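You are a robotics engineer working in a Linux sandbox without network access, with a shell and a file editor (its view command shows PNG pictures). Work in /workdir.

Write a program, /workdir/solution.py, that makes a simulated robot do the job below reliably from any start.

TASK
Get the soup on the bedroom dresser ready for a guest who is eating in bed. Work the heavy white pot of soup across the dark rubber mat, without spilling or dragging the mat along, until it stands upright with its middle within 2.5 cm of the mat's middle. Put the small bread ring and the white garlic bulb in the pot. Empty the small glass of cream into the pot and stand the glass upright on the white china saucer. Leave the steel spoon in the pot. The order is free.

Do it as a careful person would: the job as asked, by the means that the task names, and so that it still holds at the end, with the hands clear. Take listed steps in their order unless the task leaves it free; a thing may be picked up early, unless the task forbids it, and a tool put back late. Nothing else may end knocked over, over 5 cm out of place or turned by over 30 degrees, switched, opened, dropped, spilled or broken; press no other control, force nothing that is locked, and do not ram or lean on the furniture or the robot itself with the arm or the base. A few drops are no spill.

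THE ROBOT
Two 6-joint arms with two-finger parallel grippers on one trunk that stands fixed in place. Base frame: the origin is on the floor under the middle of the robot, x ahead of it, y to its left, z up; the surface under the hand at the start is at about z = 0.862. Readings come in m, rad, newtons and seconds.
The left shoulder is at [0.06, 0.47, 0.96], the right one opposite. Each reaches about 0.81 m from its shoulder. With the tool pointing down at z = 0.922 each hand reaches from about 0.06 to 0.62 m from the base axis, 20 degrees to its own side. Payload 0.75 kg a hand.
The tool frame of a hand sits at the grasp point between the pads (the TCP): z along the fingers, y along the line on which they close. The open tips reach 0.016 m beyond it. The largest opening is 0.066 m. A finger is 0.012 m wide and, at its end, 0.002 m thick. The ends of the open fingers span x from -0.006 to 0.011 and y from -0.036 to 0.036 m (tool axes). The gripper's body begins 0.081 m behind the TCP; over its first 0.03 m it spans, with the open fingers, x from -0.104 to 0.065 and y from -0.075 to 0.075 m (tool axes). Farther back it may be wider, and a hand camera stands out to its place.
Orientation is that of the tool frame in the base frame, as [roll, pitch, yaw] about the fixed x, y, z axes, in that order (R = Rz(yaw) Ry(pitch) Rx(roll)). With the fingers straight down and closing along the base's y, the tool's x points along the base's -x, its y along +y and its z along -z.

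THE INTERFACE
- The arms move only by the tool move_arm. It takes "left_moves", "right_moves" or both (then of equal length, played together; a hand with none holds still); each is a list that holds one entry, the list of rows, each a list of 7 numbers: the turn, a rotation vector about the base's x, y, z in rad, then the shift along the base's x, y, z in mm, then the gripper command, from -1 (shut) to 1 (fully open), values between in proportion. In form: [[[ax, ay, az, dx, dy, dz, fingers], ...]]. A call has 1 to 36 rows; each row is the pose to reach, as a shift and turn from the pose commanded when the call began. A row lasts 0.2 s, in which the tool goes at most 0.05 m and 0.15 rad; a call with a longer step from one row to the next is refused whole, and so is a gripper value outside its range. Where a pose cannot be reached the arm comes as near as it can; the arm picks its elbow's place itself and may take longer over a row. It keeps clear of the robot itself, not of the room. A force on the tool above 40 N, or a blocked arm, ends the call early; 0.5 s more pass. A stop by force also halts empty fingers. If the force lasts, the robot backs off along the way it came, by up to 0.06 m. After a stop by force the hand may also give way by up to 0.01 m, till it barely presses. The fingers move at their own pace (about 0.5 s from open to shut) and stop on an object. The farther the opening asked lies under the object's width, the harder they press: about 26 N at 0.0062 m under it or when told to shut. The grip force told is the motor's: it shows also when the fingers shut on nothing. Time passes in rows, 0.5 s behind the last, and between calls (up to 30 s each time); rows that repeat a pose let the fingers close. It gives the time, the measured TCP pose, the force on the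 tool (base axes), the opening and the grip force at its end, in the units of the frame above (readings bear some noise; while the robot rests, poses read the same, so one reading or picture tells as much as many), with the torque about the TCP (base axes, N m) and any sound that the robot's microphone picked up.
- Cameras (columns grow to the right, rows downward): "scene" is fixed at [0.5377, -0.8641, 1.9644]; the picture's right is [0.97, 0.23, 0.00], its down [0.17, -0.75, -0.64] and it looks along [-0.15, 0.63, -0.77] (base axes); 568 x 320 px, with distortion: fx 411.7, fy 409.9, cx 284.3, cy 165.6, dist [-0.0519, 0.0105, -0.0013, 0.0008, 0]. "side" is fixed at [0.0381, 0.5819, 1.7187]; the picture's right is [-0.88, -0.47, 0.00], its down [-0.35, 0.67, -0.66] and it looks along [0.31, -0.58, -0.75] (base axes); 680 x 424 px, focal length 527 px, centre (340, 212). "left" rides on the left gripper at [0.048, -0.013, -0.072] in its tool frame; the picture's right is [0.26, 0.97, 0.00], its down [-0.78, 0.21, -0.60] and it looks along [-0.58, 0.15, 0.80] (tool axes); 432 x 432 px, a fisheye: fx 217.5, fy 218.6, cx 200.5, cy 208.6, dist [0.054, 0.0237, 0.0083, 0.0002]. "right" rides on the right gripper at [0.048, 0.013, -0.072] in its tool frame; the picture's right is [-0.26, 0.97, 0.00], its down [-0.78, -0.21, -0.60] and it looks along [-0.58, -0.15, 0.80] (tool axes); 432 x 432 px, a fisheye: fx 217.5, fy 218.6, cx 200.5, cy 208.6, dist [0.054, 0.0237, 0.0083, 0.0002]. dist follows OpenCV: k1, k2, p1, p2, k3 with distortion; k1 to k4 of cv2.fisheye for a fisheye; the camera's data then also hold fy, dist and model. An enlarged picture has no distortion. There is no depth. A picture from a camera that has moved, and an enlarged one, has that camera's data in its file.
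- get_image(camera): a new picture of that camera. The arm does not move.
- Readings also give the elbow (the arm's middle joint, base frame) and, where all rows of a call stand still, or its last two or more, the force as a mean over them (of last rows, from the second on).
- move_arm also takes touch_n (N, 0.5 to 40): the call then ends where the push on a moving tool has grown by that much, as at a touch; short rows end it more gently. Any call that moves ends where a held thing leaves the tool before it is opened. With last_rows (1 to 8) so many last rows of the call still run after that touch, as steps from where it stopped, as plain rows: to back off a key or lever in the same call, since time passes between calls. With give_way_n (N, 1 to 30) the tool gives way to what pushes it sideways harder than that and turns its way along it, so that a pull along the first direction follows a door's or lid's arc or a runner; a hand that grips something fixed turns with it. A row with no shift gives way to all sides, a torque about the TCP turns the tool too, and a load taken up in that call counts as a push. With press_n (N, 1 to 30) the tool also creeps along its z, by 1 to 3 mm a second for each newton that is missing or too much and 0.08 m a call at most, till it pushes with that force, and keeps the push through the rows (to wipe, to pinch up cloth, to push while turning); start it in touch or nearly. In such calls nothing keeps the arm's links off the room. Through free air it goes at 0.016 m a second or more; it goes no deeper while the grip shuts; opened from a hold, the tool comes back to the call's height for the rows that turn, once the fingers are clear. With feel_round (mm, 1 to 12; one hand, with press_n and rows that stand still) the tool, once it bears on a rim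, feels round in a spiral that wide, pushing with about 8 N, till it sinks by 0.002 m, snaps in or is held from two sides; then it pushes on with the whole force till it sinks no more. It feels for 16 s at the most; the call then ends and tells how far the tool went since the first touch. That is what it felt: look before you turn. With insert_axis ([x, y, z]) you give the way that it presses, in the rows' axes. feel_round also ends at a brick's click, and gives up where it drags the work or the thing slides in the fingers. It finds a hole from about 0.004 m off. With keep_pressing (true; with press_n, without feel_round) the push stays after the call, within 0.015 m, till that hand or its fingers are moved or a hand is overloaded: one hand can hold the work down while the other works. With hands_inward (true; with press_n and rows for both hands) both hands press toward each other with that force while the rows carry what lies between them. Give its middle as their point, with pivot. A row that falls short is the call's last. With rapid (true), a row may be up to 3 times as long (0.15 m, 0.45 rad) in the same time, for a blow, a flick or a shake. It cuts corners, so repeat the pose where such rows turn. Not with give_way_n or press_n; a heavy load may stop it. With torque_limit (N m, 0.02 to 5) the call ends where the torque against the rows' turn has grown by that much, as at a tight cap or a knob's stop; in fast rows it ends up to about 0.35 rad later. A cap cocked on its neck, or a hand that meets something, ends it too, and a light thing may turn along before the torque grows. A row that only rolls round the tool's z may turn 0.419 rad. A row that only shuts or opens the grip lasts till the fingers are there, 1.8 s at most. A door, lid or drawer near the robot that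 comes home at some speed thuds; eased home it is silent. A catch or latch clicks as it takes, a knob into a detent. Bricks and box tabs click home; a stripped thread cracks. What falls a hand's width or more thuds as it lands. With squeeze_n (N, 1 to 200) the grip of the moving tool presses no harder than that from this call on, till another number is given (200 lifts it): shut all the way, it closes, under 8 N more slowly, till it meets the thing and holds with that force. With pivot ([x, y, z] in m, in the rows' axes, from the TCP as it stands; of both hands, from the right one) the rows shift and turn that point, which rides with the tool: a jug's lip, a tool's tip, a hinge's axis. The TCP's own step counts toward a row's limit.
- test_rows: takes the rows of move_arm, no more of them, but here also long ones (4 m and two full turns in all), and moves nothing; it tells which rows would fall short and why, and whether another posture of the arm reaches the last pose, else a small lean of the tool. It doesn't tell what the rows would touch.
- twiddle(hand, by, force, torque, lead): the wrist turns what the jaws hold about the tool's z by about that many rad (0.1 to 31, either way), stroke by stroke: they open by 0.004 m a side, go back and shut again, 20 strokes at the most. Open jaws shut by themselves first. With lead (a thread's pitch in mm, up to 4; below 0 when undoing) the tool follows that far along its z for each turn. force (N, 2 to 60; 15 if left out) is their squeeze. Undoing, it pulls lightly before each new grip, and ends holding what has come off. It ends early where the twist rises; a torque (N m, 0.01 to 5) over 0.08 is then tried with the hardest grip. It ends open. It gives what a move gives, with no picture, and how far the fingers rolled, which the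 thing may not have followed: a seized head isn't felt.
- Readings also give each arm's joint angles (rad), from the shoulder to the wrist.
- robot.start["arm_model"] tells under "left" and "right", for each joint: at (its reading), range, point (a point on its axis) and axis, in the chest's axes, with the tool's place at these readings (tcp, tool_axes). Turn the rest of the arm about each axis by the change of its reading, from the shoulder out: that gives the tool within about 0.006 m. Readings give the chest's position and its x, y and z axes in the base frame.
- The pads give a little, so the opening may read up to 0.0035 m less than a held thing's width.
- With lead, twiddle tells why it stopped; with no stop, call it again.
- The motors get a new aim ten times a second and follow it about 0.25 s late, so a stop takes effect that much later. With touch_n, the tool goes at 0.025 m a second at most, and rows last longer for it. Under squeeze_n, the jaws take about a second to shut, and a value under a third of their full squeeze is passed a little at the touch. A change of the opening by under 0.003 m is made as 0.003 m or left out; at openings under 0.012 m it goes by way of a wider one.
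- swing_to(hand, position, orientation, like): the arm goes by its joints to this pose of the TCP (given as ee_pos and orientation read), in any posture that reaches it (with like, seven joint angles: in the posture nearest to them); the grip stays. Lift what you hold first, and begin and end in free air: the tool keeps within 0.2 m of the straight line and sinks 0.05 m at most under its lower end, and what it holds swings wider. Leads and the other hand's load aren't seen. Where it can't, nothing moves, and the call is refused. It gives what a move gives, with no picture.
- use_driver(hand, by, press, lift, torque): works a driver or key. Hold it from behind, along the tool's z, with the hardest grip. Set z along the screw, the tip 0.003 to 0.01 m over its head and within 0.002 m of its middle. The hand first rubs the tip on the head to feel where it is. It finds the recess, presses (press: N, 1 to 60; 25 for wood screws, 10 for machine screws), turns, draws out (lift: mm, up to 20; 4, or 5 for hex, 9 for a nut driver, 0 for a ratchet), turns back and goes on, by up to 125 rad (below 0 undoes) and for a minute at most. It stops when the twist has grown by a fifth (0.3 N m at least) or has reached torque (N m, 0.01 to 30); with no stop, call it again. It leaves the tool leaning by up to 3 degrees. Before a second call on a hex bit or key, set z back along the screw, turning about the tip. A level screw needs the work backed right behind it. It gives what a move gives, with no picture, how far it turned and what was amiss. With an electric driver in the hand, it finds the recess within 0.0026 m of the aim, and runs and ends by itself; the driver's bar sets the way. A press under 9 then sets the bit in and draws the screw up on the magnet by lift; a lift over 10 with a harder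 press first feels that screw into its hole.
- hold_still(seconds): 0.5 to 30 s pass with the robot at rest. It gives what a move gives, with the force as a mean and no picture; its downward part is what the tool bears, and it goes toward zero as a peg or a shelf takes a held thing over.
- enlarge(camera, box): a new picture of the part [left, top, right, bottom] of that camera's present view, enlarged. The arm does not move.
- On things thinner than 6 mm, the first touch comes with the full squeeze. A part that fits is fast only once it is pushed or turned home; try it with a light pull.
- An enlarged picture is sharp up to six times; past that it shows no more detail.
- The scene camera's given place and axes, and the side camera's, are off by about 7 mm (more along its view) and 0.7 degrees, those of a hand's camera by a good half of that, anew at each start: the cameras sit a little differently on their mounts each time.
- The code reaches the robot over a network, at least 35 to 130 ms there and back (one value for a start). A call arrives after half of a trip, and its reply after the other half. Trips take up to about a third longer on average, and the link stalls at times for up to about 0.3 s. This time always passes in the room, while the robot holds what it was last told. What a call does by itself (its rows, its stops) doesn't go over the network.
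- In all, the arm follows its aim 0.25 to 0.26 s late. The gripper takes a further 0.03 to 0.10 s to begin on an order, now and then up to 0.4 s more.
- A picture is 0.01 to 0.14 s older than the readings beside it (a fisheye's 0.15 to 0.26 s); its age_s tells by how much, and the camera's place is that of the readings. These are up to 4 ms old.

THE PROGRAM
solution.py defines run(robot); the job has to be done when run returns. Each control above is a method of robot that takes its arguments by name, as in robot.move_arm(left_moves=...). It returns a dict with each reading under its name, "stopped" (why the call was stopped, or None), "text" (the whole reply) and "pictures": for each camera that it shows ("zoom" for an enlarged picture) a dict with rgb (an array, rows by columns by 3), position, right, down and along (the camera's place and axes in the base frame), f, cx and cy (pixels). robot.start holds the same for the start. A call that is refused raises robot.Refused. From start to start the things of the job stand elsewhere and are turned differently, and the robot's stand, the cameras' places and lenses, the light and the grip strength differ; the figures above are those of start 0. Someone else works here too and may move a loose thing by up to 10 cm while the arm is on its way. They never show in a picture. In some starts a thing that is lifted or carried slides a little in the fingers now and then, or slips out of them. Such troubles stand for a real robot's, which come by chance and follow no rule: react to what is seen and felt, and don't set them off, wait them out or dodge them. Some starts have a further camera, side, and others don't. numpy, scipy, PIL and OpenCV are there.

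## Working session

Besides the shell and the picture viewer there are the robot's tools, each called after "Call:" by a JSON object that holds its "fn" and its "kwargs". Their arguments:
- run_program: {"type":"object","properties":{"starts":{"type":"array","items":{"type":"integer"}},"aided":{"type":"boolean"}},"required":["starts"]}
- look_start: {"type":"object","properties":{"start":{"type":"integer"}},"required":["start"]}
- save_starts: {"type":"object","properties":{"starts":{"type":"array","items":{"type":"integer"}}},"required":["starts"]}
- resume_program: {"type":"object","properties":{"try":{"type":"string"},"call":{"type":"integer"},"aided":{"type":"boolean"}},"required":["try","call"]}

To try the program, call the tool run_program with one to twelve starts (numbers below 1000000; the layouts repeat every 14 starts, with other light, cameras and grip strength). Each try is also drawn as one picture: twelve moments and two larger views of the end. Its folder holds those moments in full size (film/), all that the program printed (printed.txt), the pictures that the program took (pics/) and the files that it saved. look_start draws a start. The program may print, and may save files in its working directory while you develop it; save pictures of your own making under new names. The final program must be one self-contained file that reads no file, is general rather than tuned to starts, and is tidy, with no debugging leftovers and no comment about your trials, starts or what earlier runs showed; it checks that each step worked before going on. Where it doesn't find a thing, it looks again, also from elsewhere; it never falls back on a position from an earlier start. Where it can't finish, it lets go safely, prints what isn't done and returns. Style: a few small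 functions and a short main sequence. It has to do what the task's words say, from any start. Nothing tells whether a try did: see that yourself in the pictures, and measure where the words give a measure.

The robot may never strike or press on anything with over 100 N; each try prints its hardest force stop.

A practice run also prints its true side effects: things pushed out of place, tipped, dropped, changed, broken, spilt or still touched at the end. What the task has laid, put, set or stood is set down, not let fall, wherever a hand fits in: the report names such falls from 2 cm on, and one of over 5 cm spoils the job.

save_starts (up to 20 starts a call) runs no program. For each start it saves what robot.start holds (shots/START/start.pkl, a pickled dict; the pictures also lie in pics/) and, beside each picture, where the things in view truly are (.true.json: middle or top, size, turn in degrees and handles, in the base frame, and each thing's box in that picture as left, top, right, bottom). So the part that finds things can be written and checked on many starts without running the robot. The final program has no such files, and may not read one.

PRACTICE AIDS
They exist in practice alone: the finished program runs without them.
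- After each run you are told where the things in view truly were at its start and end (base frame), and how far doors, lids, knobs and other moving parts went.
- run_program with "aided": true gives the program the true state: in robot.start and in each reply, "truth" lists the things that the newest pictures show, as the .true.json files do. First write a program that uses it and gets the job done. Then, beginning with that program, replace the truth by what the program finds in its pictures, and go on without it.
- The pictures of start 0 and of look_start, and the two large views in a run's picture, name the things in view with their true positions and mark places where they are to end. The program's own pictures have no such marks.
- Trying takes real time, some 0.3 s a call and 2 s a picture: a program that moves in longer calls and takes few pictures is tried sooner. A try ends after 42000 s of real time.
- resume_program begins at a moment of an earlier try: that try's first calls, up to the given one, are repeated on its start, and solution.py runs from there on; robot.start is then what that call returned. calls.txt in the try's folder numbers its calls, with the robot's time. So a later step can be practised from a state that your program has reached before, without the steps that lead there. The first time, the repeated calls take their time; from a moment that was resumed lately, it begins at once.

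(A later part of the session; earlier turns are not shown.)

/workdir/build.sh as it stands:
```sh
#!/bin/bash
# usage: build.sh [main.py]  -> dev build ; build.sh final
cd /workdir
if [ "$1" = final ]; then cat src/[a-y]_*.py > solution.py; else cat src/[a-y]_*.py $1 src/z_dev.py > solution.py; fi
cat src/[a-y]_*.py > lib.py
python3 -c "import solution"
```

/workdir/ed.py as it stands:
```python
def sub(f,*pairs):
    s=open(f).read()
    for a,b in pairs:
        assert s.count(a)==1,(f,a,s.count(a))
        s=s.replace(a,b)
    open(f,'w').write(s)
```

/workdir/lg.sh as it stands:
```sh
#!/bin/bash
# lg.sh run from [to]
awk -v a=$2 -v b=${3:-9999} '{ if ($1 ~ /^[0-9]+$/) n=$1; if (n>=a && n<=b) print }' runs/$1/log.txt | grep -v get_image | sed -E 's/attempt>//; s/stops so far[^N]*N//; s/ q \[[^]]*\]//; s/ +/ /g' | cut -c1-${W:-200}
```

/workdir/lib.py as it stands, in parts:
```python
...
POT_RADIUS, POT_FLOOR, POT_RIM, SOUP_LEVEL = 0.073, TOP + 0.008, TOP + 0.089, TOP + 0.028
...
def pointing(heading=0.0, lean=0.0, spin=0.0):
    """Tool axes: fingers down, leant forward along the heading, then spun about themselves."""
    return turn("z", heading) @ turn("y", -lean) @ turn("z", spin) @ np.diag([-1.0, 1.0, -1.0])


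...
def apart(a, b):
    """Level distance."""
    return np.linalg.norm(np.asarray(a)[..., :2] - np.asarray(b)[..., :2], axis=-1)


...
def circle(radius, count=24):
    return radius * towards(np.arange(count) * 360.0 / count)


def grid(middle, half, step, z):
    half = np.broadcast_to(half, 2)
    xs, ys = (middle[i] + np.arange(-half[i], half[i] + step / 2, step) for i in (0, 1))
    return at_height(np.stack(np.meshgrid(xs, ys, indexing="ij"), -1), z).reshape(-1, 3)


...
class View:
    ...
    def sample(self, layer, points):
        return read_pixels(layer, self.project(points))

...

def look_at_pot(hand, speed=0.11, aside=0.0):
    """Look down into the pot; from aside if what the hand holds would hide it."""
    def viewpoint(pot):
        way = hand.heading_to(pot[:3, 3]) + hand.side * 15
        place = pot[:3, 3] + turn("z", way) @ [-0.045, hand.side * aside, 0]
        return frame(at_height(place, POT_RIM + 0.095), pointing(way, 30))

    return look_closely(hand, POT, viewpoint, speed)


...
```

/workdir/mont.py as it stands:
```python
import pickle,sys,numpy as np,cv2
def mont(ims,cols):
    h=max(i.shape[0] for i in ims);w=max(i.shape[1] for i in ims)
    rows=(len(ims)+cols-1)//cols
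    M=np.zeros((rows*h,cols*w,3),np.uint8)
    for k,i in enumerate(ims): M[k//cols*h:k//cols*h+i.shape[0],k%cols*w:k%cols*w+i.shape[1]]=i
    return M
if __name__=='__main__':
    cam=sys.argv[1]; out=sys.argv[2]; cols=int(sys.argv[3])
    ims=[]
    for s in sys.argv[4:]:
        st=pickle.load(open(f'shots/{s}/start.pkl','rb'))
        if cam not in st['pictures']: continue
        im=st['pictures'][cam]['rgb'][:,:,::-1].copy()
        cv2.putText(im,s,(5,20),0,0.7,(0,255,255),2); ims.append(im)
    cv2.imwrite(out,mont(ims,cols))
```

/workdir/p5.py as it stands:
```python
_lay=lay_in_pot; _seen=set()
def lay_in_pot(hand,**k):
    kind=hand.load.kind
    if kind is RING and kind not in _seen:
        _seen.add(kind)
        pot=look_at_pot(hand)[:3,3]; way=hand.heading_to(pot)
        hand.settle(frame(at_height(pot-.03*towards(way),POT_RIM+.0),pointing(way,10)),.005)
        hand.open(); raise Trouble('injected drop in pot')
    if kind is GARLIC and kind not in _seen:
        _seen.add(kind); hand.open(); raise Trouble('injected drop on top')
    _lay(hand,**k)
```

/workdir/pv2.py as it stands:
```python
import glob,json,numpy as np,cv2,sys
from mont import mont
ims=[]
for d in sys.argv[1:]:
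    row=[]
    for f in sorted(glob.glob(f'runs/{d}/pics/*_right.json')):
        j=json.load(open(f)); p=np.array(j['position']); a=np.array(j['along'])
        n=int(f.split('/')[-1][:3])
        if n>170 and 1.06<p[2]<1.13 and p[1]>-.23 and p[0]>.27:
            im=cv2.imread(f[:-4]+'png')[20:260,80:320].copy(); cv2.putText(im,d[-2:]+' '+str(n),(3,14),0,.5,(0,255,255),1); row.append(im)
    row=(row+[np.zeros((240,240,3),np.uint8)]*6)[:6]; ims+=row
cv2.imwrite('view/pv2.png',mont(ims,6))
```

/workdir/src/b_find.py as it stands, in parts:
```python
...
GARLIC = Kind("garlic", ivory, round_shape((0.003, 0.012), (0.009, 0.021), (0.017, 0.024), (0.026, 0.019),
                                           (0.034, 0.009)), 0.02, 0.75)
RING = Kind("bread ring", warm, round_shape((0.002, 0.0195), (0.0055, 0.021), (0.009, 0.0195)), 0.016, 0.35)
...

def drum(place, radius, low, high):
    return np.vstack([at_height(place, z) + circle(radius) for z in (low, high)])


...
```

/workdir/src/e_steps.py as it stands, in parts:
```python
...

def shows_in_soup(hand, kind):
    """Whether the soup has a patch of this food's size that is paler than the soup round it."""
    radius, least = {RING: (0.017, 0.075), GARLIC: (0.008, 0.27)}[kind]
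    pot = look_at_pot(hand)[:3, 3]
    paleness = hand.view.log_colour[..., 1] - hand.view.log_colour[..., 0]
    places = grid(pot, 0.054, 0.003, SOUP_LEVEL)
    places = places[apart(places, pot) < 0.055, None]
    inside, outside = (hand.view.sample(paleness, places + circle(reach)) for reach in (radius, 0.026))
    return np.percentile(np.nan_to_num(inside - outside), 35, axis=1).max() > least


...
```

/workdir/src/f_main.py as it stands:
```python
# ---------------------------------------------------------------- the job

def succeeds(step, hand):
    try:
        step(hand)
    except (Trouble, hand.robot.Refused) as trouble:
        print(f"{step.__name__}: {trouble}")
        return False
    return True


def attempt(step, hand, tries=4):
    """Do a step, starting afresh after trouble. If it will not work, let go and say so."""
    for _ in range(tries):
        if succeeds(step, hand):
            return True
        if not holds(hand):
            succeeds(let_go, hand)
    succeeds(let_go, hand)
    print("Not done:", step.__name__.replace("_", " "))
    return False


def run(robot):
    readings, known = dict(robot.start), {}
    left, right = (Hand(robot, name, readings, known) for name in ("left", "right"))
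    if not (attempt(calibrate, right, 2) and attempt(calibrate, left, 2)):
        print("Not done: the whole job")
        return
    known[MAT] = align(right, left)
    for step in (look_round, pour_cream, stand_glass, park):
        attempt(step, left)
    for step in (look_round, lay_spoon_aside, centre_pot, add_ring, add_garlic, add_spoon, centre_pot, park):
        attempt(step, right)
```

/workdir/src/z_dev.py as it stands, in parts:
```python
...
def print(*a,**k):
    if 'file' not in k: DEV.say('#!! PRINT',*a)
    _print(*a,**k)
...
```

```bash
cd /workdir && python3 pv2.py 044_start66 044_start42 016_start42 016_start46; grep '# locate bread' runs/044_start42/log.txt | cut -c1-110 | tail -22
```

```text
# locate bread ring 0.88 [ 0.3718 -0.2747] 0.0 err [-3.  4.] z 0.867 yaw -116.0 tilt 0
# locate bread ring 0.97 [ 0.3711 -0.2753] 0.0 err [-4.  4.] z 0.867 yaw -116.0 tilt 0
# locate bread ring 0.87 [ 0.3702 -0.2753] 0.0 err [-5.  4.] z 0.867 yaw -116.0 tilt 0
# locate bread ring 0.00 [ 0.2647 -0.5853] 0.0 err [-131. -499.] z 0.888 yaw -81.0 tilt 1
# locate bread ring 0.00 [ 0.2647 -0.5853] 0.0 err [-131. -499.] z 0.888 yaw -81.0 tilt 0
# locate bread ring 0.00 [ 0.2647 -0.5853] 0.0 err [-131. -499.] z 0.888 yaw -81.0 tilt 0
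# locate bread ring 0.00 [ 0.2647 -0.5853] 0.0 err [-131. -499.] z 0.888 yaw -81.0 tilt 0
# locate bread ring 0.00 [ 0.2647 -0.5853] 0.0 err [-131. -499.] z 0.888 yaw -81.0 tilt 0
# locate bread ring 0.00 [0.354  0.1578] 0.0 err [-42. 244.] z 0.888 yaw -81.0 tilt 0
# locate bread ring 0.00 [ 0.2647 -0.5853] 0.0 err [-131. -499.] z 0.888 yaw -81.0 tilt 0
# locate bread ring 0.00 [ 0.2647 -0.5853] 0.0 err [-131. -499.] z 0.888 yaw -81.0 tilt 0
# locate bread ring 0.00 [ 0.2647 -0.5853] 0.0 err [-131. -499.] z 0.888 yaw -81.0 tilt 0
# locate bread ring 0.00 [ 0.2647 -0.5853] 0.0 err [-131. -499.] z 0.888 yaw -81.0 tilt 0
# locate bread ring 0.00 [ 0.2647 -0.5853] 0.0 err [-131. -499.] z 0.888 yaw -81.0 tilt 0
# locate bread ring 0.00 [ 0.2647 -0.5853] 0.0 err [-131. -499.] z 0.888 yaw -81.0 tilt 0
```

View /workdir/view/pv2.png

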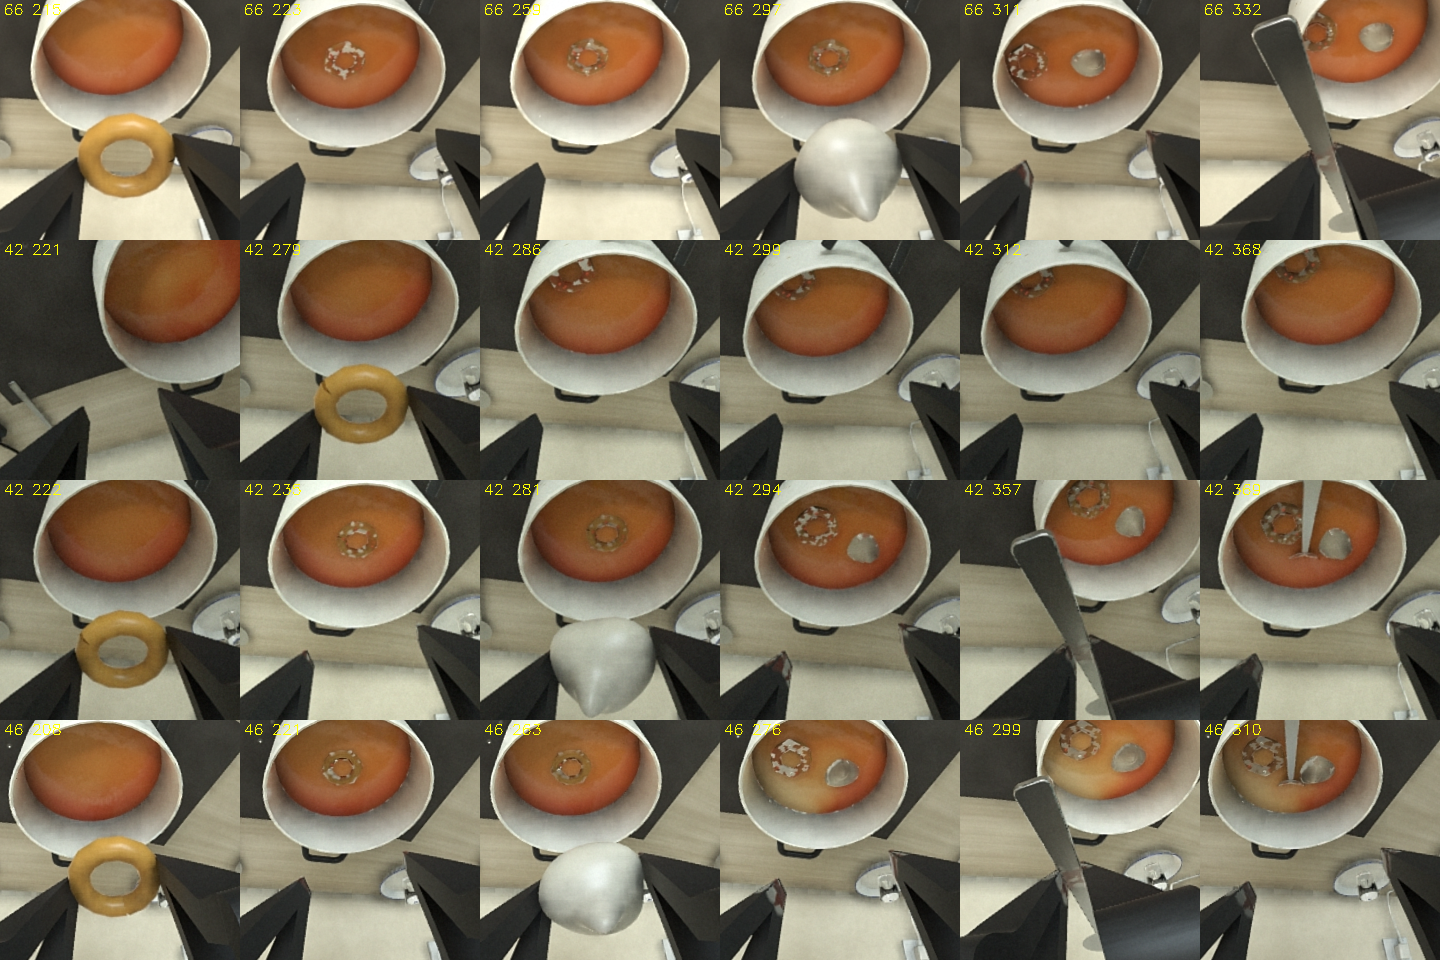

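```bash
cd /workdir && grep -n 'left the tool' runs/044_start42/log.txt | cut -c1-20; for n in $(grep 'left the tool' runs/044_start42/log.txt | grep -v '^#' | awk '{print $1}'); do W=170 ./lg.sh 044_start42 $((n-7)) $n; echo; done; grep '# locate spoon' runs/044_start42/log.txt | cut -c1-120
```

```text
147:125 211.5 lay_sp
148:#!! PRINT lay_sp
170:145 243.6 lay_sp
171:#!! PRINT lay_sp
467:401 578.5 add_sp
468:#!! PRINT add_sp
118 202.3 lay_spoon_aside>take_spoon>touch_down r 1 d [-0.6, -0.5, -3.2] tip [ 0.5718 -0.0688 0.8685] e [0, 0, 1] F [16.2, 16.8, 5.8] o 0.0301 0.1
119 203.1 lay_spoon_aside>take_spoon>touch_down r 1 d [-0.6, -0.6, -3.7] tip [ 0.572 -0.0688 0.8684] e [0, 0, 2] F [18.8, 18.7, 8.1] o 0.0301 0.0
120 203.9 lay_spoon_aside>take_spoon>touch_down r 1 d [-0.6, -0.5, -3.2] tip [ 0.5718 -0.0689 0.8685] e [0, 0, 2] F [2.2, 2.9, 4.3] o 0.0297 0.1
121 205.6 lay_spoon_aside>take_spoon>grasp>shut r 3 d [0.0, 0.0, 0.0] tip [ 0.5711 -0.0694 0.8674] e [-1, 0, -1] F [12.4, 13.1, 5.9] o 0.0073 33.5
122 207.4 lay_spoon_aside>take_spoon>grasp>lift r 6 d [1.5, 1.4, 51.2] tip [ 0.5687 -0.0704 0.8853] e [-2, -1, -12] F [-3.2, -2.9, -9.9] o 0.0073 32.7
123 208.8 lay_spoon_aside>take_spoon>grasp>lift r 4 d [0.0, 0.0, 12.1] tip [ 0.5692 -0.0695 0.8967] e [1, 1, -1] F [-1.4, -2.0, -10.9] o 0.0073 32.8
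125 211.5 lay_spoon_aside r 10 d [-5.5, -111.0, -4.8] tip [ 0.5651 -0.1501 0.9041] e [-2, 28, 7] F [-14.6, -10.1, -4.2] o 0.0 25.6 stopped in row 7 (right hand): the held
#!! PRINT lay_spoon_aside: the right hand was stopped in row 7 (right hand): the held thing left the tool; the commanded pose is now the measured one

138 235.2 lay_spoon_aside>take_spoon>touch_down r 4 d [-4.3, -5.2, -37.0] tip [ 0.5374 -0.1158 0.8733] e [-4, 0, -5] F [3.3, 4.1, 6.6] o 0.0301 0.1
139 236.0 lay_spoon_aside>take_spoon>touch_down r 1 d [-0.7, -0.6, -3.8] tip [ 0.5368 -0.1167 0.8682] e [-1, -1, -3] F [4.2, 4.1, 6.0] o 0.0301 0.2
140 236.8 lay_spoon_aside>take_spoon>touch_down r 1 d [-0.6, -0.5, -3.3] tip [ 0.5364 -0.1169 0.8661] e [0, 0, 0] F [-6.6, -5.4, 4.6] o 0.0301 0.1
141 237.6 lay_spoon_aside>take_spoon>touch_down r 1 d [-0.5, -0.5, -2.9] tip [ 0.5364 -0.1169 0.8661] e [0, 0, 2] F [0.7, 2.6, 8.1] o 0.0301 0.1
142 238.4 lay_spoon_aside>take_spoon>touch_down r 1 d [-0.5, -0.5, -2.9] tip [ 0.5367 -0.1166 0.8658] e [0, 0, 2] F [9.0, 11.9, 13.8] o 0.0297 0.1
143 239.8 lay_spoon_aside>take_spoon>grasp>shut r 3 d [0.0, 0.0, 0.0] tip [ 0.5361 -0.1152 0.866 ] e [-1, 1, 0] F [-2.4, -2.0, 7.3] o 0.0084 33.1
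144 241.6 lay_spoon_aside>take_spoon>grasp>lift r 6 d [3.5, 3.2, 53.0] tip [ 0.5332 -0.1183 0.8777] e [-3, -3, -18] F [-1.7, -1.2, -11.2] o 0.0084 33.2
145 243.6 lay_spoon_aside>take_spoon>grasp>lift r 5 d [0.0, 0.0, 18.4] tip [ 0.5341 -0.1178 0.8983] e [1, 0, 2] F [7.9, 6.6, 2.2] o 0.0 25.7 stopped in row 5 (right hand)
#!! PRINT lay_spoon_aside: the right hand was stopped in row 5 (right hand): the held thing left the tool; the commanded pose is now the measured one

394 570.0 add_spoon>take_spoon>touch_down r 1 d [-0.6, -0.5, -3.2] tip [ 0.5402 -0.1897 0.8664] e [0, -1, 0] F [5.8, 5.5, 11.0] o 0.0311 0.0
395 570.8 add_spoon>take_spoon>touch_down r 1 d [-0.6, -0.4, -2.8] tip [ 0.5402 -0.1896 0.8664] e [0, 0, 2] F [4.8, 4.8, 11.8] o 0.0308 0.0
396 571.6 add_spoon>take_spoon>touch_down r 1 d [-0.6, -0.4, -2.8] tip [ 0.5403 -0.1894 0.8663] e [0, 0, 2] F [4.6, 4.9, 15.5] o 0.0304 0.1
397 573.0 add_spoon>take_spoon>grasp>shut r 3 d [0.0, 0.0, 0.0] tip [ 0.5404 -0.1883 0.8663] e [0, 1, 0] F [-3.1, -0.4, 10.2] o 0.0084 32.8
398 574.8 add_spoon>take_spoon>grasp>lift r 6 d [3.6, 2.7, 50.4] tip [ 0.5361 -0.1894 0.8766] e [-4, -1, -20] F [-1.1, -1.3, -10.5] o 0.0084 32.9
399 576.4 add_spoon>take_spoon>grasp>lift r 5 d [0.0, 0.0, 19.7] tip [ 0.5369 -0.1882 0.897 ] e [1, 1, 1] F [-0.5, 0.5, -9.6] o 0.0084 33.0
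401 578.5 add_spoon>look_at_pot>look_closely>travel>lift r 8 d [1.1, 0.9, 122.8] tip [ 0.5419 -0.183 0.9566] e [5, 5, -60] F [10.8, 8.6, 4.8] o 0.0 25.3 stopped in row 4 
#!! PRINT add_spoon: the right hand was stopped in row 4 (right hand): the held thing left the tool; the commanded pose is now the measured one

# locate spoon 0.96 [ 0.6544 -0.0617] 0.7 err [-2.  5.] z 0.866 yaw -90.0 tilt 0
# locate spoon 0.75 [ 0.6544 -0.0667] -1.0 err [-2.  0.] z 0.866 yaw -90.0 tilt 0
# locate spoon 0.84 [ 0.6439 -0.1039] 6.0 err [1. 4.] z 0.866 yaw -84.0 tilt 0
# locate spoon 0.75 [ 0.6406 -0.1061] 5.3 err [-3.  2.] z 0.866 yaw -84.0 tilt 0
# locate spoon 0.81 [ 0.6417 -0.1089] 4.3 err [3. 3.] z 0.866 yaw -85.0 tilt 0
# locate spoon 0.79 [ 0.6361 -0.1094] 5.0 err [-2.  3.] z 0.866 yaw -85.0 tilt 0
# locate spoon 0.81 [ 0.6467 -0.1866] -0.7 err [-2.  1.] z 0.866 yaw -90.0 tilt 0
# locate spoon 0.85 [ 0.6394 -0.1856] 0.3 err [1. 4.] z 0.866 yaw -90.0 tilt 0
# locate spoon 0.76 [ 0.6361 -0.1867] 0.3 err [-2.  3.] z 0.866 yaw -90.0 tilt 0
```

```bash
cd /workdir && python3 - <<'EOF'
from ed import sub
sub('src/c_plan.py',
('def look_at_pot(hand, speed=0.11, aside=0.0):','def look_at_pot(hand, speed=0.11, aside=0.0, lean=30):'),
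('[-0.045, hand.side * aside, 0]','[-0.0015 * lean, hand.side * aside, 0]'),
('POT_RIM + 0.095), pointing(way, 30))','POT_RIM + 0.095), pointing(way, lean))'))
sub('src/e_steps.py',
('''def shows_in_soup(hand, kind):
    """Whether the soup has a patch of this food's size that is paler than the soup round it."""
    radius, least = {RING: (0.017, 0.075), GARLIC: (0.008, 0.27)}[kind]
    pot = look_at_pot(hand)[:3, 3]
    paleness = hand.view.log_colour[..., 1] - hand.view.log_colour[..., 0]
    places = grid(pot, 0.054, 0.003, SOUP_LEVEL)
    places = places[apart(places, pot) < 0.055, None]
    inside, outside = (hand.view.sample(paleness, places + circle(reach)) for reach in (radius, 0.026))
    return np.percentile(np.nan_to_num(inside - outside), 35, axis=1).max() > least
''','''def shows_in_soup(hand, kind):
    """Look for food in the soup; again more steeply, since the pot's near wall may hide it."""
    radius, least = {RING: (0.017, 0.075), GARLIC: (0.008, 0.27)}[kind]
    for lean in (30, 12):
        pot = look_at_pot(hand, lean=lean)
        if palest_patch(hand.view, pot[:3, 3], radius) > least:
            return True
    return False
'''))
sub('src/b_find.py',
('''def drum(place''','''def palest_patch(view, pot, radius):
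    """By how much a circle of this radius on the soup is paler than the soup round it, at best."""
    paleness = view.log_colour[..., 1] - view.log_colour[..., 0]
    places = grid(pot, 0.054, 0.003, SOUP_LEVEL)
    places = places[apart(places, pot) < 0.055, None]
    inside, outside = (view.sample(paleness, places + circle(reach)) for reach in (radius, 0.026))
    return np.percentile(np.nan_to_num(inside - outside), 35, axis=1).max()


def drum(place'''))
sub('src/f_main.py',('tries=4','tries=6'))
EOF
cat >> p5.py <<'EOF'
_pp=palest_patch
def palest_patch(v,p,r):
    s=_pp(v,p,r); print('patch',r,round(s,3)); return s
_ar=add_ring
def add_ring(hand):
    if RING in hand.known: shows_in_soup(hand,RING)
    _ar(hand)
EOF
./build.sh p5.py
```

```text
Traceback (most recent call last):
  File "<stdin>", line 2, in <module>
  File "/workdir/ed.py", line 4, in sub
    assert s.count(a)==1,(f,a,s.count(a))
           ^^^^^^^^^^^^^
AssertionError: ('src/c_plan.py', 'def look_at_pot(hand, speed=0.11, aside=0.0):', 0)
Traceback (most recent call last):
  File "<string>", line 1, in <module>
    import solution
  File "/workdir/solution.py", line 1110, in <module>
    _pp=palest_patch
        ^^^^^^^^^^^^
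NameError: name 'palest_patch' is not defined
```

Call:
{"fn": "run_program", "kwargs": {"starts": [42,46,61], "aided": true}}

```text
start 42: the program crashed; ended at 0 s after 0 calls; force stops 0; side effects: none; picture: runs/045_start42/film.png
truly, at the start (base frame, m): small enamel pot middle [0.42, 0.03, 0.908], turned 0.0 degrees; bar mat middle [0.42, -0.05, 0.864], turned -90.0 degrees; hard bread ring middle [0.375, -0.279, 0.867], turned -116.0 degrees; garlic middle [0.427, -0.381, 0.882], turned 21.0 degrees; small glass middle [0.337, 0.261, 0.89], turned 117.0 degrees; saucer top [0.51, 0.2, 0.866], turned -90.0 degrees; soup spoon middle [0.591, -0.067, 0.866], turned -90.0 degrees; humidifier dial middle [0.375, 0.42, 0.906], turned to 0.0 degrees (shut 0.0, open 90.0); air humidifier middle [0.494, 0.4, 1.009], turned -90.0 degrees; lid middle [0.6, 0.55, 1.055], turned -90.0 degrees; bottle of soft water middle [0.6, 0.55, 0.961], turned -90.0 degrees; home preserves book middle [0.628, 0.472, 1.496], turned -90.0 degrees; radio volume knob middle [0.599, -0.299, 1.445], turned to 0.0 degrees (shut 0.0, open 270.0)
truly, at the end (base frame, m): small enamel pot middle [0.42, 0.03, 0.908], turned 0.0 degrees; bar mat middle [0.42, -0.05, 0.864], turned -90.0 degrees; hard bread ring middle [0.375, -0.279, 0.867], turned -116.0 degrees; garlic middle [0.427, -0.381, 0.882], turned 21.0 degrees; small glass middle [0.337, 0.261, 0.89], turned 117.0 degrees; saucer top [0.51, 0.2, 0.866], turned -90.0 degrees; soup spoon middle [0.591, -0.067, 0.866], turned -90.0 degrees; humidifier dial middle [0.375, 0.42, 0.906], turned to 0.0 degrees (shut 0.0, open 90.0); air humidifier middle [0.494, 0.4, 1.009], turned -90.0 degrees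; lid middle [0.6, 0.55, 1.055], turned -90.0 degrees; bottle of soft water middle [0.6, 0.55, 0.961], turned -90.0 degrees; home preserves book middle [0.628, 0.472, 1.496], turned -90.0 degrees; radio volume knob middle [0.599, -0.299, 1.445], turned to 0.0 degrees (shut 0.0, open 270.0)
truly, parts that move: humidifier dial turns from 0 (shut) to 90 (open) degrees: 0 at the start, 0 to 0 on the way, 0 at the end; radio volume knob turns from 0 (shut) to 270 (open) degrees: 0 at the start, 0 to 0 on the way, 0 at the end
Traceback (most recent call last):
  File "solution.py", line 1110, in <module>
    _pp=palest_patch
        ^^^^^^^^^^^^
NameError: name 'palest_patch' is not defined

start 46: the program crashed; ended at 0 s after 0 calls; force stops 0; side effects: none; picture: runs/045_start46/film.png
truly, at the start (base frame, m): small enamel pot middle [0.42, 0.03, 0.908], turned 0.0 degrees; bar mat middle [0.42, -0.05, 0.864], turned -90.0 degrees; hard bread ring middle [0.367, -0.314, 0.867], turned 31.0 degrees; small pot top [0.42, 0.03, 0.87], turned 0.0 degrees; garlic middle [0.437, -0.278, 0.882], turned -90.0 degrees; small glass middle [0.379, 0.204, 0.89], turned -139.0 degrees; saucer top [0.638, 0.18, 0.866], turned -92.0 degrees; soup spoon middle [0.591, -0.067, 0.866], turned -90.0 degrees; humidifier dial middle [0.375, 0.42, 0.906], turned to 0.0 degrees (shut 0.0, open 90.0); air humidifier middle [0.494, 0.4, 1.009], turned -90.0 degrees; lid middle [0.6, 0.55, 1.055], turned -90.0 degrees; desk fan vanes middle [0.531, -0.71, 1.082], turned to 0.0 degrees (shut 0.0, open 180.0); phone charging pad middle [0.528, -0.5, 0.867], turned -90.0 degrees; bottle of soft water middle [0.6, 0.55, 0.961], turned -90.0 degrees; battery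 charger middle [0.525, -0.3, 0.877], turned -90.0 degrees; desk fan speed dial middle [0.515, -0.71, 0.909], turned to 0.0 degrees (shut 0.0, open 120.0)
truly, at the end (base frame, m): small enamel pot middle [0.42, 0.03, 0.908], turned 0.0 degrees; bar mat middle [0.42, -0.05, 0.864], turned -90.0 degrees; hard bread ring middle [0.367, -0.314, 0.867], turned 31.0 degrees; small pot top [0.42, 0.03, 0.87], turned 0.0 degrees; garlic middle [0.437, -0.278, 0.882], turned -90.0 degrees; small glass middle [0.379, 0.204, 0.89], turned -139.0 degrees; saucer top [0.638, 0.18, 0.866], turned -92.0 degrees; soup spoon middle [0.591, -0.067, 0.866], turned -90.0 degrees; humidifier dial middle [0.375, 0.42, 0.906], turned to 0.0 degrees (shut 0.0, open 90.0); air humidifier middle [0.494, 0.4, 1.009], turned -90.0 degrees; lid middle [0.6, 0.55, 1.055], turned -90.0 degrees; desk fan vanes middle [0.531, -0.71, 1.082], turned to 0.0 degrees (shut 0.0, open 180.0); phone charging pad middle [0.528, -0.5, 0.867], turned -90.0 degrees; bottle of soft water middle [0.6, 0.55, 0.961], turned -90.0 degrees; battery charger middle [0.525, -0.3, 0.877], turned -90.0 degrees; desk fan speed dial middle [0.515, -0.71, 0.909], turned to 0.0 degrees (shut 0.0, open 120.0)
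truly, parts that move: humidifier dial turns from 0 (shut) to 90 (open) degrees: 0 at the start, 0 to 0 on the way, 0 at the end; desk fan vanes turns from 0 (shut) to 180 (open) degrees: 0 at the start, 0 to 0 on the way, 0 at the end; desk fan speed dial turns from 0 (shut) to 120 (open) degrees: 0 at the start, 0 to 0 on the way, 0 at the end
Traceback (most recent call last):
  File "solution.py", line 1110, in <module>
    _pp=palest_patch
        ^^^^^^^^^^^^
NameError: name 'palest_patch' is not defined

start 61: the program crashed; ended at 0 s after 0 calls; force stops 0; side effects: none; picture: runs/045_start61/film.png
truly, at the start (base frame, m): small enamel pot middle [0.42, -0.02, 0.908], turned 0.0 degrees; bar mat middle [0.42, -0.1, 0.864], turned -90.0 degrees; hard bread ring middle [0.435, -0.364, 0.867], turned -1.0 degrees; small pot top [0.42, -0.02, 0.87], turned 0.0 degrees; garlic middle [0.362, -0.414, 0.882], turned -105.0 degrees; small glass middle [0.309, 0.149, 0.89], turned -27.0 degrees; saucer top [0.51, 0.15, 0.866], turned -90.0 degrees; soup spoon middle [0.591, -0.117, 0.866], turned -90.0 degrees; humidifier dial middle [0.375, 0.37, 0.906], turned to 0.0 degrees (shut 0.0, open 90.0); lid middle [0.6, 0.5, 1.055], turned -90.0 degrees; air humidifier middle [0.494, 0.35, 1.009], turned -90.0 degrees; bottle of soft water middle [0.6, 0.5, 0.961], turned -90.0 degrees; radio volume knob middle [0.599, -0.349, 1.445], turned to 0.0 degrees (shut 0.0, open 270.0); battery charger middle [0.525, -0.35, 0.877], turned -90.0 degrees; radio tuning knob middle [0.599, -0.389, 1.445], turned to 0.0 degrees (shut 0.0, open 270.0); battery charger left spring contact middle [0.566, -0.331, 0.888], slid to -0.0 (shut 0.0, open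 0.004)
truly, at the end (base frame, m): small enamel pot middle [0.42, -0.02, 0.908], turned 0.0 degrees; bar mat middle [0.42, -0.1, 0.864], turned -90.0 degrees; hard bread ring middle [0.435, -0.364, 0.867], turned -1.0 degrees; small pot top [0.42, -0.02, 0.87], turned 0.0 degrees; garlic middle [0.362, -0.414, 0.882], turned -105.0 degrees; small glass middle [0.309, 0.149, 0.89], turned -27.0 degrees; saucer top [0.51, 0.15, 0.866], turned -90.0 degrees; soup spoon middle [0.591, -0.117, 0.866], turned -90.0 degrees; humidifier dial middle [0.375, 0.37, 0.906], turned to 0.0 degrees (shut 0.0, open 90.0); lid middle [0.6, 0.5, 1.055], turned -90.0 degrees; air humidifier middle [0.494, 0.35, 1.009], turned -90.0 degrees; bottle of soft water middle [0.6, 0.5, 0.961], turned -90.0 degrees; radio volume knob middle [0.599, -0.349, 1.445], turned to 0.0 degrees (shut 0.0, open 270.0); battery charger middle [0.525, -0.35, 0.877], turned -90.0 degrees; radio tuning knob middle [0.599, -0.389, 1.445], turned to 0.0 degrees (shut 0.0, open 270.0); battery charger left spring contact middle [0.566, -0.331, 0.888], slid to -0.0 (shut 0.0, open 0.004)
truly, parts that move: humidifier dial turns from 0 (shut) to 90 (open) degrees: 0 at the start, 0 to 0 on the way, 0 at the end; radio volume knob turns from 0 (shut) to 270 (open) degrees: 0 at the start, 0 to 0 on the way, 0 at the end; radio tuning knob turns from 0 (shut) to 270 (open) degrees: 0 at the start, 0 to 0 on the way, 0 at the end; battery charger left spring contact slides from 0 (shut) to 4 (open) mm: -0 at the start, -0 to -0 on the way, -0 at the end
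Traceback (most recent call last):
  File "solution.py", line 1110, in <module>
    _pp=palest_patch
        ^^^^^^^^^^^^
NameError: name 'palest_patch' is not defined
```

```bash
cd /workdir && python3 - <<'EOF'
from ed import sub
sub('src/d_setup.py',
('def look_at_pot(hand, speed=0.11, aside=0.0):','def look_at_pot(hand, speed=0.11, aside=0.0, lean=30):'),
('[-0.045, hand.side * aside, 0]','[-0.0015 * lean, hand.side * aside, 0]'),
('POT_RIM + 0.095), pointing(way, 30))','POT_RIM + 0.095), pointing(way, lean))'))
sub('src/e_steps.py',
('''def shows_in_soup(hand, kind):
    """Whether the soup has a patch of this food's size that is paler than the soup round it."""
    radius, least = {RING: (0.017, 0.075), GARLIC: (0.008, 0.27)}[kind]
    pot = look_at_pot(hand)[:3, 3]
    paleness = hand.view.log_colour[..., 1] - hand.view.log_colour[..., 0]
    places = grid(pot, 0.054, 0.003, SOUP_LEVEL)
    places = places[apart(places, pot) < 0.055, None]
    inside, outside = (hand.view.sample(paleness, places + circle(reach)) for reach in (radius, 0.026))
    return np.percentile(np.nan_to_num(inside - outside), 35, axis=1).max() > least
''','''def shows_in_soup(hand, kind):
    """Look for food in the soup; again more steeply, since the pot's near wall may hide it."""
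    radius, least = {RING: (0.017, 0.075), GARLIC: (0.008, 0.27)}[kind]
    for lean in (30, 12):
        pot = look_at_pot(hand, lean=lean)
        if palest_patch(hand.view, pot[:3, 3], radius) > least:
            return True
    return False
'''))
sub('src/b_find.py',
('''def drum(place''','''def palest_patch(view, pot, radius):
    """By how much a circle of this radius on the soup is paler than the soup round it, at best."""
    paleness = view.log_colour[..., 1] - view.log_colour[..., 0]
    places = grid(pot, 0.054, 0.003, SOUP_LEVEL)
    places = places[apart(places, pot) < 0.055, None]
    inside, outside = (view.sample(paleness, places + circle(reach)) for reach in (radius, 0.026))
    return np.percentile(np.nan_to_num(inside - outside), 35, axis=1).max()


def drum(place'''))
sub('src/f_main.py',('tries=4','tries=6'))
EOF
./build.sh p5.py && echo built
```

```text
built
```

Call:
{"fn": "run_program", "kwargs": {"starts": [42,46,61], "aided": true}}

```text
start 42: the program ran to its end; ended at 587 s after 400 calls; force stops 3, the hardest at 40 N; side effects: sushka was dropped, not set down; picture: runs/046_start42/film.png
truly, at the start (base frame, m): small enamel pot middle [0.42, 0.03, 0.908], turned 0.0 degrees; bar mat middle [0.42, -0.05, 0.864], turned -90.0 degrees; hard bread ring middle [0.375, -0.279, 0.867], turned -116.0 degrees; garlic middle [0.427, -0.381, 0.882], turned 21.0 degrees; small glass middle [0.337, 0.261, 0.89], turned 117.0 degrees; saucer top [0.51, 0.2, 0.866], turned -90.0 degrees; soup spoon middle [0.591, -0.067, 0.866], turned -90.0 degrees; humidifier dial middle [0.375, 0.42, 0.906], turned to 0.0 degrees (shut 0.0, open 90.0); air humidifier middle [0.494, 0.4, 1.009], turned -90.0 degrees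; lid middle [0.6, 0.55, 1.055], turned -90.0 degrees; bottle of soft water middle [0.6, 0.55, 0.961], turned -90.0 degrees; home preserves book middle [0.628, 0.472, 1.496], turned -90.0 degrees; radio volume knob middle [0.599, -0.299, 1.445], turned to 0.0 degrees (shut 0.0, open 270.0)
truly, at the end (base frame, m): small enamel pot middle [0.423, -0.053, 0.908], turned 0.0 degrees; bar mat middle [0.421, -0.054, 0.864], turned -91.0 degrees; hard bread ring middle [0.405, -0.071, 0.891], turned -88.0 degrees; small pot top [0.423, -0.053, 0.87], turned 0.0 degrees; garlic middle [0.428, -0.019, 0.89], turned 90.0 degrees; small glass middle [0.51, 0.2, 0.894], turned 144.0 degrees; saucer top [0.51, 0.2, 0.866], turned -90.0 degrees; soup spoon middle [0.409, -0.061, 0.917], turned -74.0 degrees; humidifier dial middle [0.375, 0.42, 0.906], turned to 0.0 degrees (shut 0.0, open 90.0); air humidifier middle [0.494, 0.4, 1.009], turned -90.0 degrees; battery charger middle [0.525, -0.3, 0.877], turned -90.0 degrees; lid middle [0.6, 0.55, 1.055], turned -90.0 degrees; battery charger right spring contact middle [0.566, -0.319, 0.888], slid to -0.0 (shut 0.0, open 0.004); battery charger middle spring contact middle [0.566, -0.3, 0.888], slid to -0.0 (shut 0.0, open 0.004); battery charger left spring contact middle [0.566, -0.281, 0.888], slid to -0.0 (shut 0.0, open 0.004); radio tuning knob middle [0.599, -0.339, 1.445], turned to 0.0 degrees (shut 0.0, open 270.0)
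truly, parts that move: humidifier dial turns from 0 (shut) to 90 (open) degrees: 0 at the start, 0 to 0 on the way, 0 at the end; radio volume knob turns from 0 (shut) to 270 (open) degrees: 0 at the start, 0 to 0 on the way, 0 at the end; battery charger left spring contact slides from 0 (shut) to 4 (open) mm: -0 at the start, -0 to -0 on the way, -0 at the end; battery charger middle spring contact slides from 0 (shut) to 4 (open) mm: -0 at the start, -0 to -0 on the way, -0 at the end; battery charger right spring contact slides from 0 (shut) to 4 (open) mm: -0 at the start, -0 to -0 on the way, -0 at the end; radio tuning knob turns from 0 (shut) to 270 (open) degrees: 0 at the start, 0 to 0 on the way, 0 at the end; left dresser top drawer slides from 0 (shut) to 300 (open) mm: 0 at the start, 0 to 0 on the way, 0 at the end; right dresser top drawer slides from 0 (shut) to 300 (open) mm: 0 at the start, 0 to 0 on the way, 0 at the end
patch 0.017 0.02
patch 0.017 0.025
add_ring: injected drop in pot
patch 0.017 0.232
add_garlic: injected drop on top
patch 0.008 0.087
patch 0.008 0.134
patch 0.008 0.45
add_spoon: the right hand was stopped in row 5 (right hand): the held thing left the tool; the commanded pose is now the measured one
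add_spoon: the right hand was stopped in row 6 (right hand): the held thing left the tool; the commanded pose is now the measured one
add_spoon: the right hand was stopped in row 5 (right hand): the force on the tool passed its limit at 40 N (the readings are from after the stop); the commanded pose is now the measured one
add_spoon: the right hand has no reach or no room there
add_spoon: the right hand has no reach or no room there
add_spoon: the right hand has no reach or no room there
Not done: add spoon

start 46: the program ran to its end; ended at 500 s after 340 calls; force stops 0; side effects: sushka was dropped, not set down; picture: runs/046_start46/film.png
truly, at the start (base frame, m): small enamel pot middle [0.42, 0.03, 0.908], turned 0.0 degrees; bar mat middle [0.42, -0.05, 0.864], turned -90.0 degrees; hard bread ring middle [0.367, -0.314, 0.867], turned 31.0 degrees; small pot top [0.42, 0.03, 0.87], turned 0.0 degrees; garlic middle [0.437, -0.278, 0.882], turned -90.0 degrees; small glass middle [0.379, 0.204, 0.89], turned -139.0 degrees; saucer top [0.638, 0.18, 0.866], turned -92.0 degrees; soup spoon middle [0.591, -0.067, 0.866], turned -90.0 degrees; humidifier dial middle [0.375, 0.42, 0.906], turned to 0.0 degrees (shut 0.0, open 90.0); air humidifier middle [0.494, 0.4, 1.009], turned -90.0 degrees; lid middle [0.6, 0.55, 1.055], turned -90.0 degrees; desk fan vanes middle [0.531, -0.71, 1.082], turned to 0.0 degrees (shut 0.0, open 180.0); phone charging pad middle [0.528, -0.5, 0.867], turned -90.0 degrees; bottle of soft water middle [0.6, 0.55, 0.961], turned -90.0 degrees; battery charger middle [0.525, -0.3, 0.877], turned -90.0 degrees; desk fan speed dial middle [0.515, -0.71, 0.909], turned to 0.0 degrees (shut 0.0, open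 120.0)
truly, at the end (base frame, m): small enamel pot middle [0.421, -0.049, 0.908], turned 0.0 degrees; bar mat middle [0.42, -0.051, 0.864], turned -90.0 degrees; hard bread ring middle [0.403, -0.072, 0.891], turned 49.0 degrees; small pot top [0.421, -0.049, 0.87], turned 0.0 degrees; garlic middle [0.429, -0.022, 0.89], turned -10.0 degrees; small glass middle [0.633, 0.185, 0.894], turned -116.0 degrees; saucer top [0.638, 0.18, 0.866], turned -92.0 degrees; soup spoon middle [0.407, -0.06, 0.917], turned -75.0 degrees; humidifier dial middle [0.375, 0.42, 0.906], turned to 0.0 degrees (shut 0.0, open 90.0); air humidifier middle [0.494, 0.4, 1.009], turned -90.0 degrees; lid middle [0.6, 0.55, 1.055], turned -90.0 degrees; battery charger middle [0.525, -0.3, 0.877], turned -90.0 degrees; battery charger right spring contact middle [0.566, -0.319, 0.888], slid to -0.0 (shut 0.0, open 0.004); radio tuning knob middle [0.599, -0.339, 1.445], turned to 0.0 degrees (shut 0.0, open 270.0); radio volume knob middle [0.599, -0.299, 1.445], turned to 0.0 degrees (shut 0.0, open 270.0); phone charging pad middle [0.528, -0.5, 0.867], turned -90.0 degrees
truly, parts that move: humidifier dial turns from 0 (shut) to 90 (open) degrees: 0 at the start, 0 to 0 on the way, 0 at the end; desk fan vanes turns from 0 (shut) to 180 (open) degrees: 0 at the start, 0 to 0 on the way, 0 at the end; desk fan speed dial turns from 0 (shut) to 120 (open) degrees: 0 at the start, 0 to 0 on the way, 0 at the end; battery charger right spring contact slides from 0 (shut) to 4 (open) mm: -0 at the start, -0 to -0 on the way, -0 at the end; battery charger left spring contact slides from 0 (shut) to 4 (open) mm: -0 at the start, -0 to -0 on the way, -0 at the end; battery charger middle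 spring contact slides from 0 (shut) to 4 (open) mm: -0 at the start, -0 to -0 on the way, -0 at the end; left dresser top drawer slides from 0 (shut) to 300 (open) mm: 0 at the start, 0 to 0 on the way, 0 at the end; radio volume knob turns from 0 (shut) to 270 (open) degrees: 0 at the start, 0 to 0 on the way, 0 at the end
patch 0.017 0.018
patch 0.017 0.014
add_ring: injected drop in pot
patch 0.017 0.225
add_garlic: injected drop on top
patch 0.008 0.077
patch 0.008 0.12
patch 0.008 0.437

start 61: the program ran to its end; ended at 444 s after 321 calls; force stops 0; side effects: sushka was dropped, not set down; picture: runs/046_start61/film.png
truly, at the start (base frame, m): small enamel pot middle [0.42, -0.02, 0.908], turned 0.0 degrees; bar mat middle [0.42, -0.1, 0.864], turned -90.0 degrees; hard bread ring middle [0.435, -0.364, 0.867], turned -1.0 degrees; small pot top [0.42, -0.02, 0.87], turned 0.0 degrees; garlic middle [0.362, -0.414, 0.882], turned -105.0 degrees; small glass middle [0.309, 0.149, 0.89], turned -27.0 degrees; saucer top [0.51, 0.15, 0.866], turned -90.0 degrees; soup spoon middle [0.591, -0.117, 0.866], turned -90.0 degrees; humidifier dial middle [0.375, 0.37, 0.906], turned to 0.0 degrees (shut 0.0, open 90.0); lid middle [0.6, 0.5, 1.055], turned -90.0 degrees; air humidifier middle [0.494, 0.35, 1.009], turned -90.0 degrees; bottle of soft water middle [0.6, 0.5, 0.961], turned -90.0 degrees; radio volume knob middle [0.599, -0.349, 1.445], turned to 0.0 degrees (shut 0.0, open 270.0); battery charger middle [0.525, -0.35, 0.877], turned -90.0 degrees; radio tuning knob middle [0.599, -0.389, 1.445], turned to 0.0 degrees (shut 0.0, open 270.0); battery charger left spring contact middle [0.566, -0.331, 0.888], slid to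 -0.0 (shut 0.0, open 0.004)
truly, at the end (base frame, m): small enamel pot middle [0.417, -0.097, 0.908], turned 2.0 degrees; bar mat middle [0.42, -0.101, 0.864], turned -90.0 degrees; hard bread ring middle [0.401, -0.118, 0.891], turned 33.0 degrees; small pot top [0.417, -0.097, 0.87], turned 2.0 degrees; garlic middle [0.426, -0.073, 0.89], turned -39.0 degrees; small glass middle [0.51, 0.151, 0.894], turned 8.0 degrees; saucer top [0.51, 0.15, 0.866], turned -90.0 degrees; soup spoon middle [0.403, -0.108, 0.917], turned -77.0 degrees; humidifier dial middle [0.375, 0.37, 0.906], turned to 0.0 degrees (shut 0.0, open 90.0); air humidifier middle [0.494, 0.35, 1.009], turned -90.0 degrees; lid middle [0.6, 0.5, 1.055], turned -90.0 degrees; battery charger middle [0.525, -0.35, 0.877], turned -90.0 degrees; battery charger right spring contact middle [0.566, -0.369, 0.888], slid to -0.0 (shut 0.0, open 0.004); battery charger left spring contact middle [0.566, -0.331, 0.888], slid to -0.0 (shut 0.0, open 0.004); radio volume knob middle [0.599, -0.349, 1.445], turned to 0.0 degrees (shut 0.0, open 270.0); radio tuning knob middle [0.599, -0.389, 1.445], turned to 0.0 degrees (shut 0.0, open 270.0)
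truly, parts that move: humidifier dial turns from 0 (shut) to 90 (open) degrees: 0 at the start, 0 to 0 on the way, 0 at the end; radio volume knob turns from 0 (shut) to 270 (open) degrees: 0 at the start, 0 to 0 on the way, 0 at the end; radio tuning knob turns from 0 (shut) to 270 (open) degrees: 0 at the start, 0 to 0 on the way, 0 at the end; battery charger left spring contact slides from 0 (shut) to 4 (open) mm: -0 at the start, -0 to -0 on the way, -0 at the end; battery charger right spring contact slides from 0 (shut) to 4 (open) mm: -0 at the start, -0 to -0 on the way, -0 at the end; battery charger middle spring contact slides from 0 (shut) to 4 (open) mm: -0 at the start, -0 to -0 on the way, -0 at the end; left dresser top drawer slides from 0 (shut) to 300 (open) mm: 0 at the start, 0 to 0 on the way, 0 at the end; right dresser top drawer slides from 0 (shut) to 300 (open) mm: 0 at the start, 0 to 0 on the way, 0 at the end
patch 0.017 0.035
patch 0.017 0.031
add_ring: injected drop in pot
patch 0.017 0.065
patch 0.017 0.104
add_garlic: injected drop on top
patch 0.008 0.08
patch 0.008 0.085
patch 0.008 0.404
```

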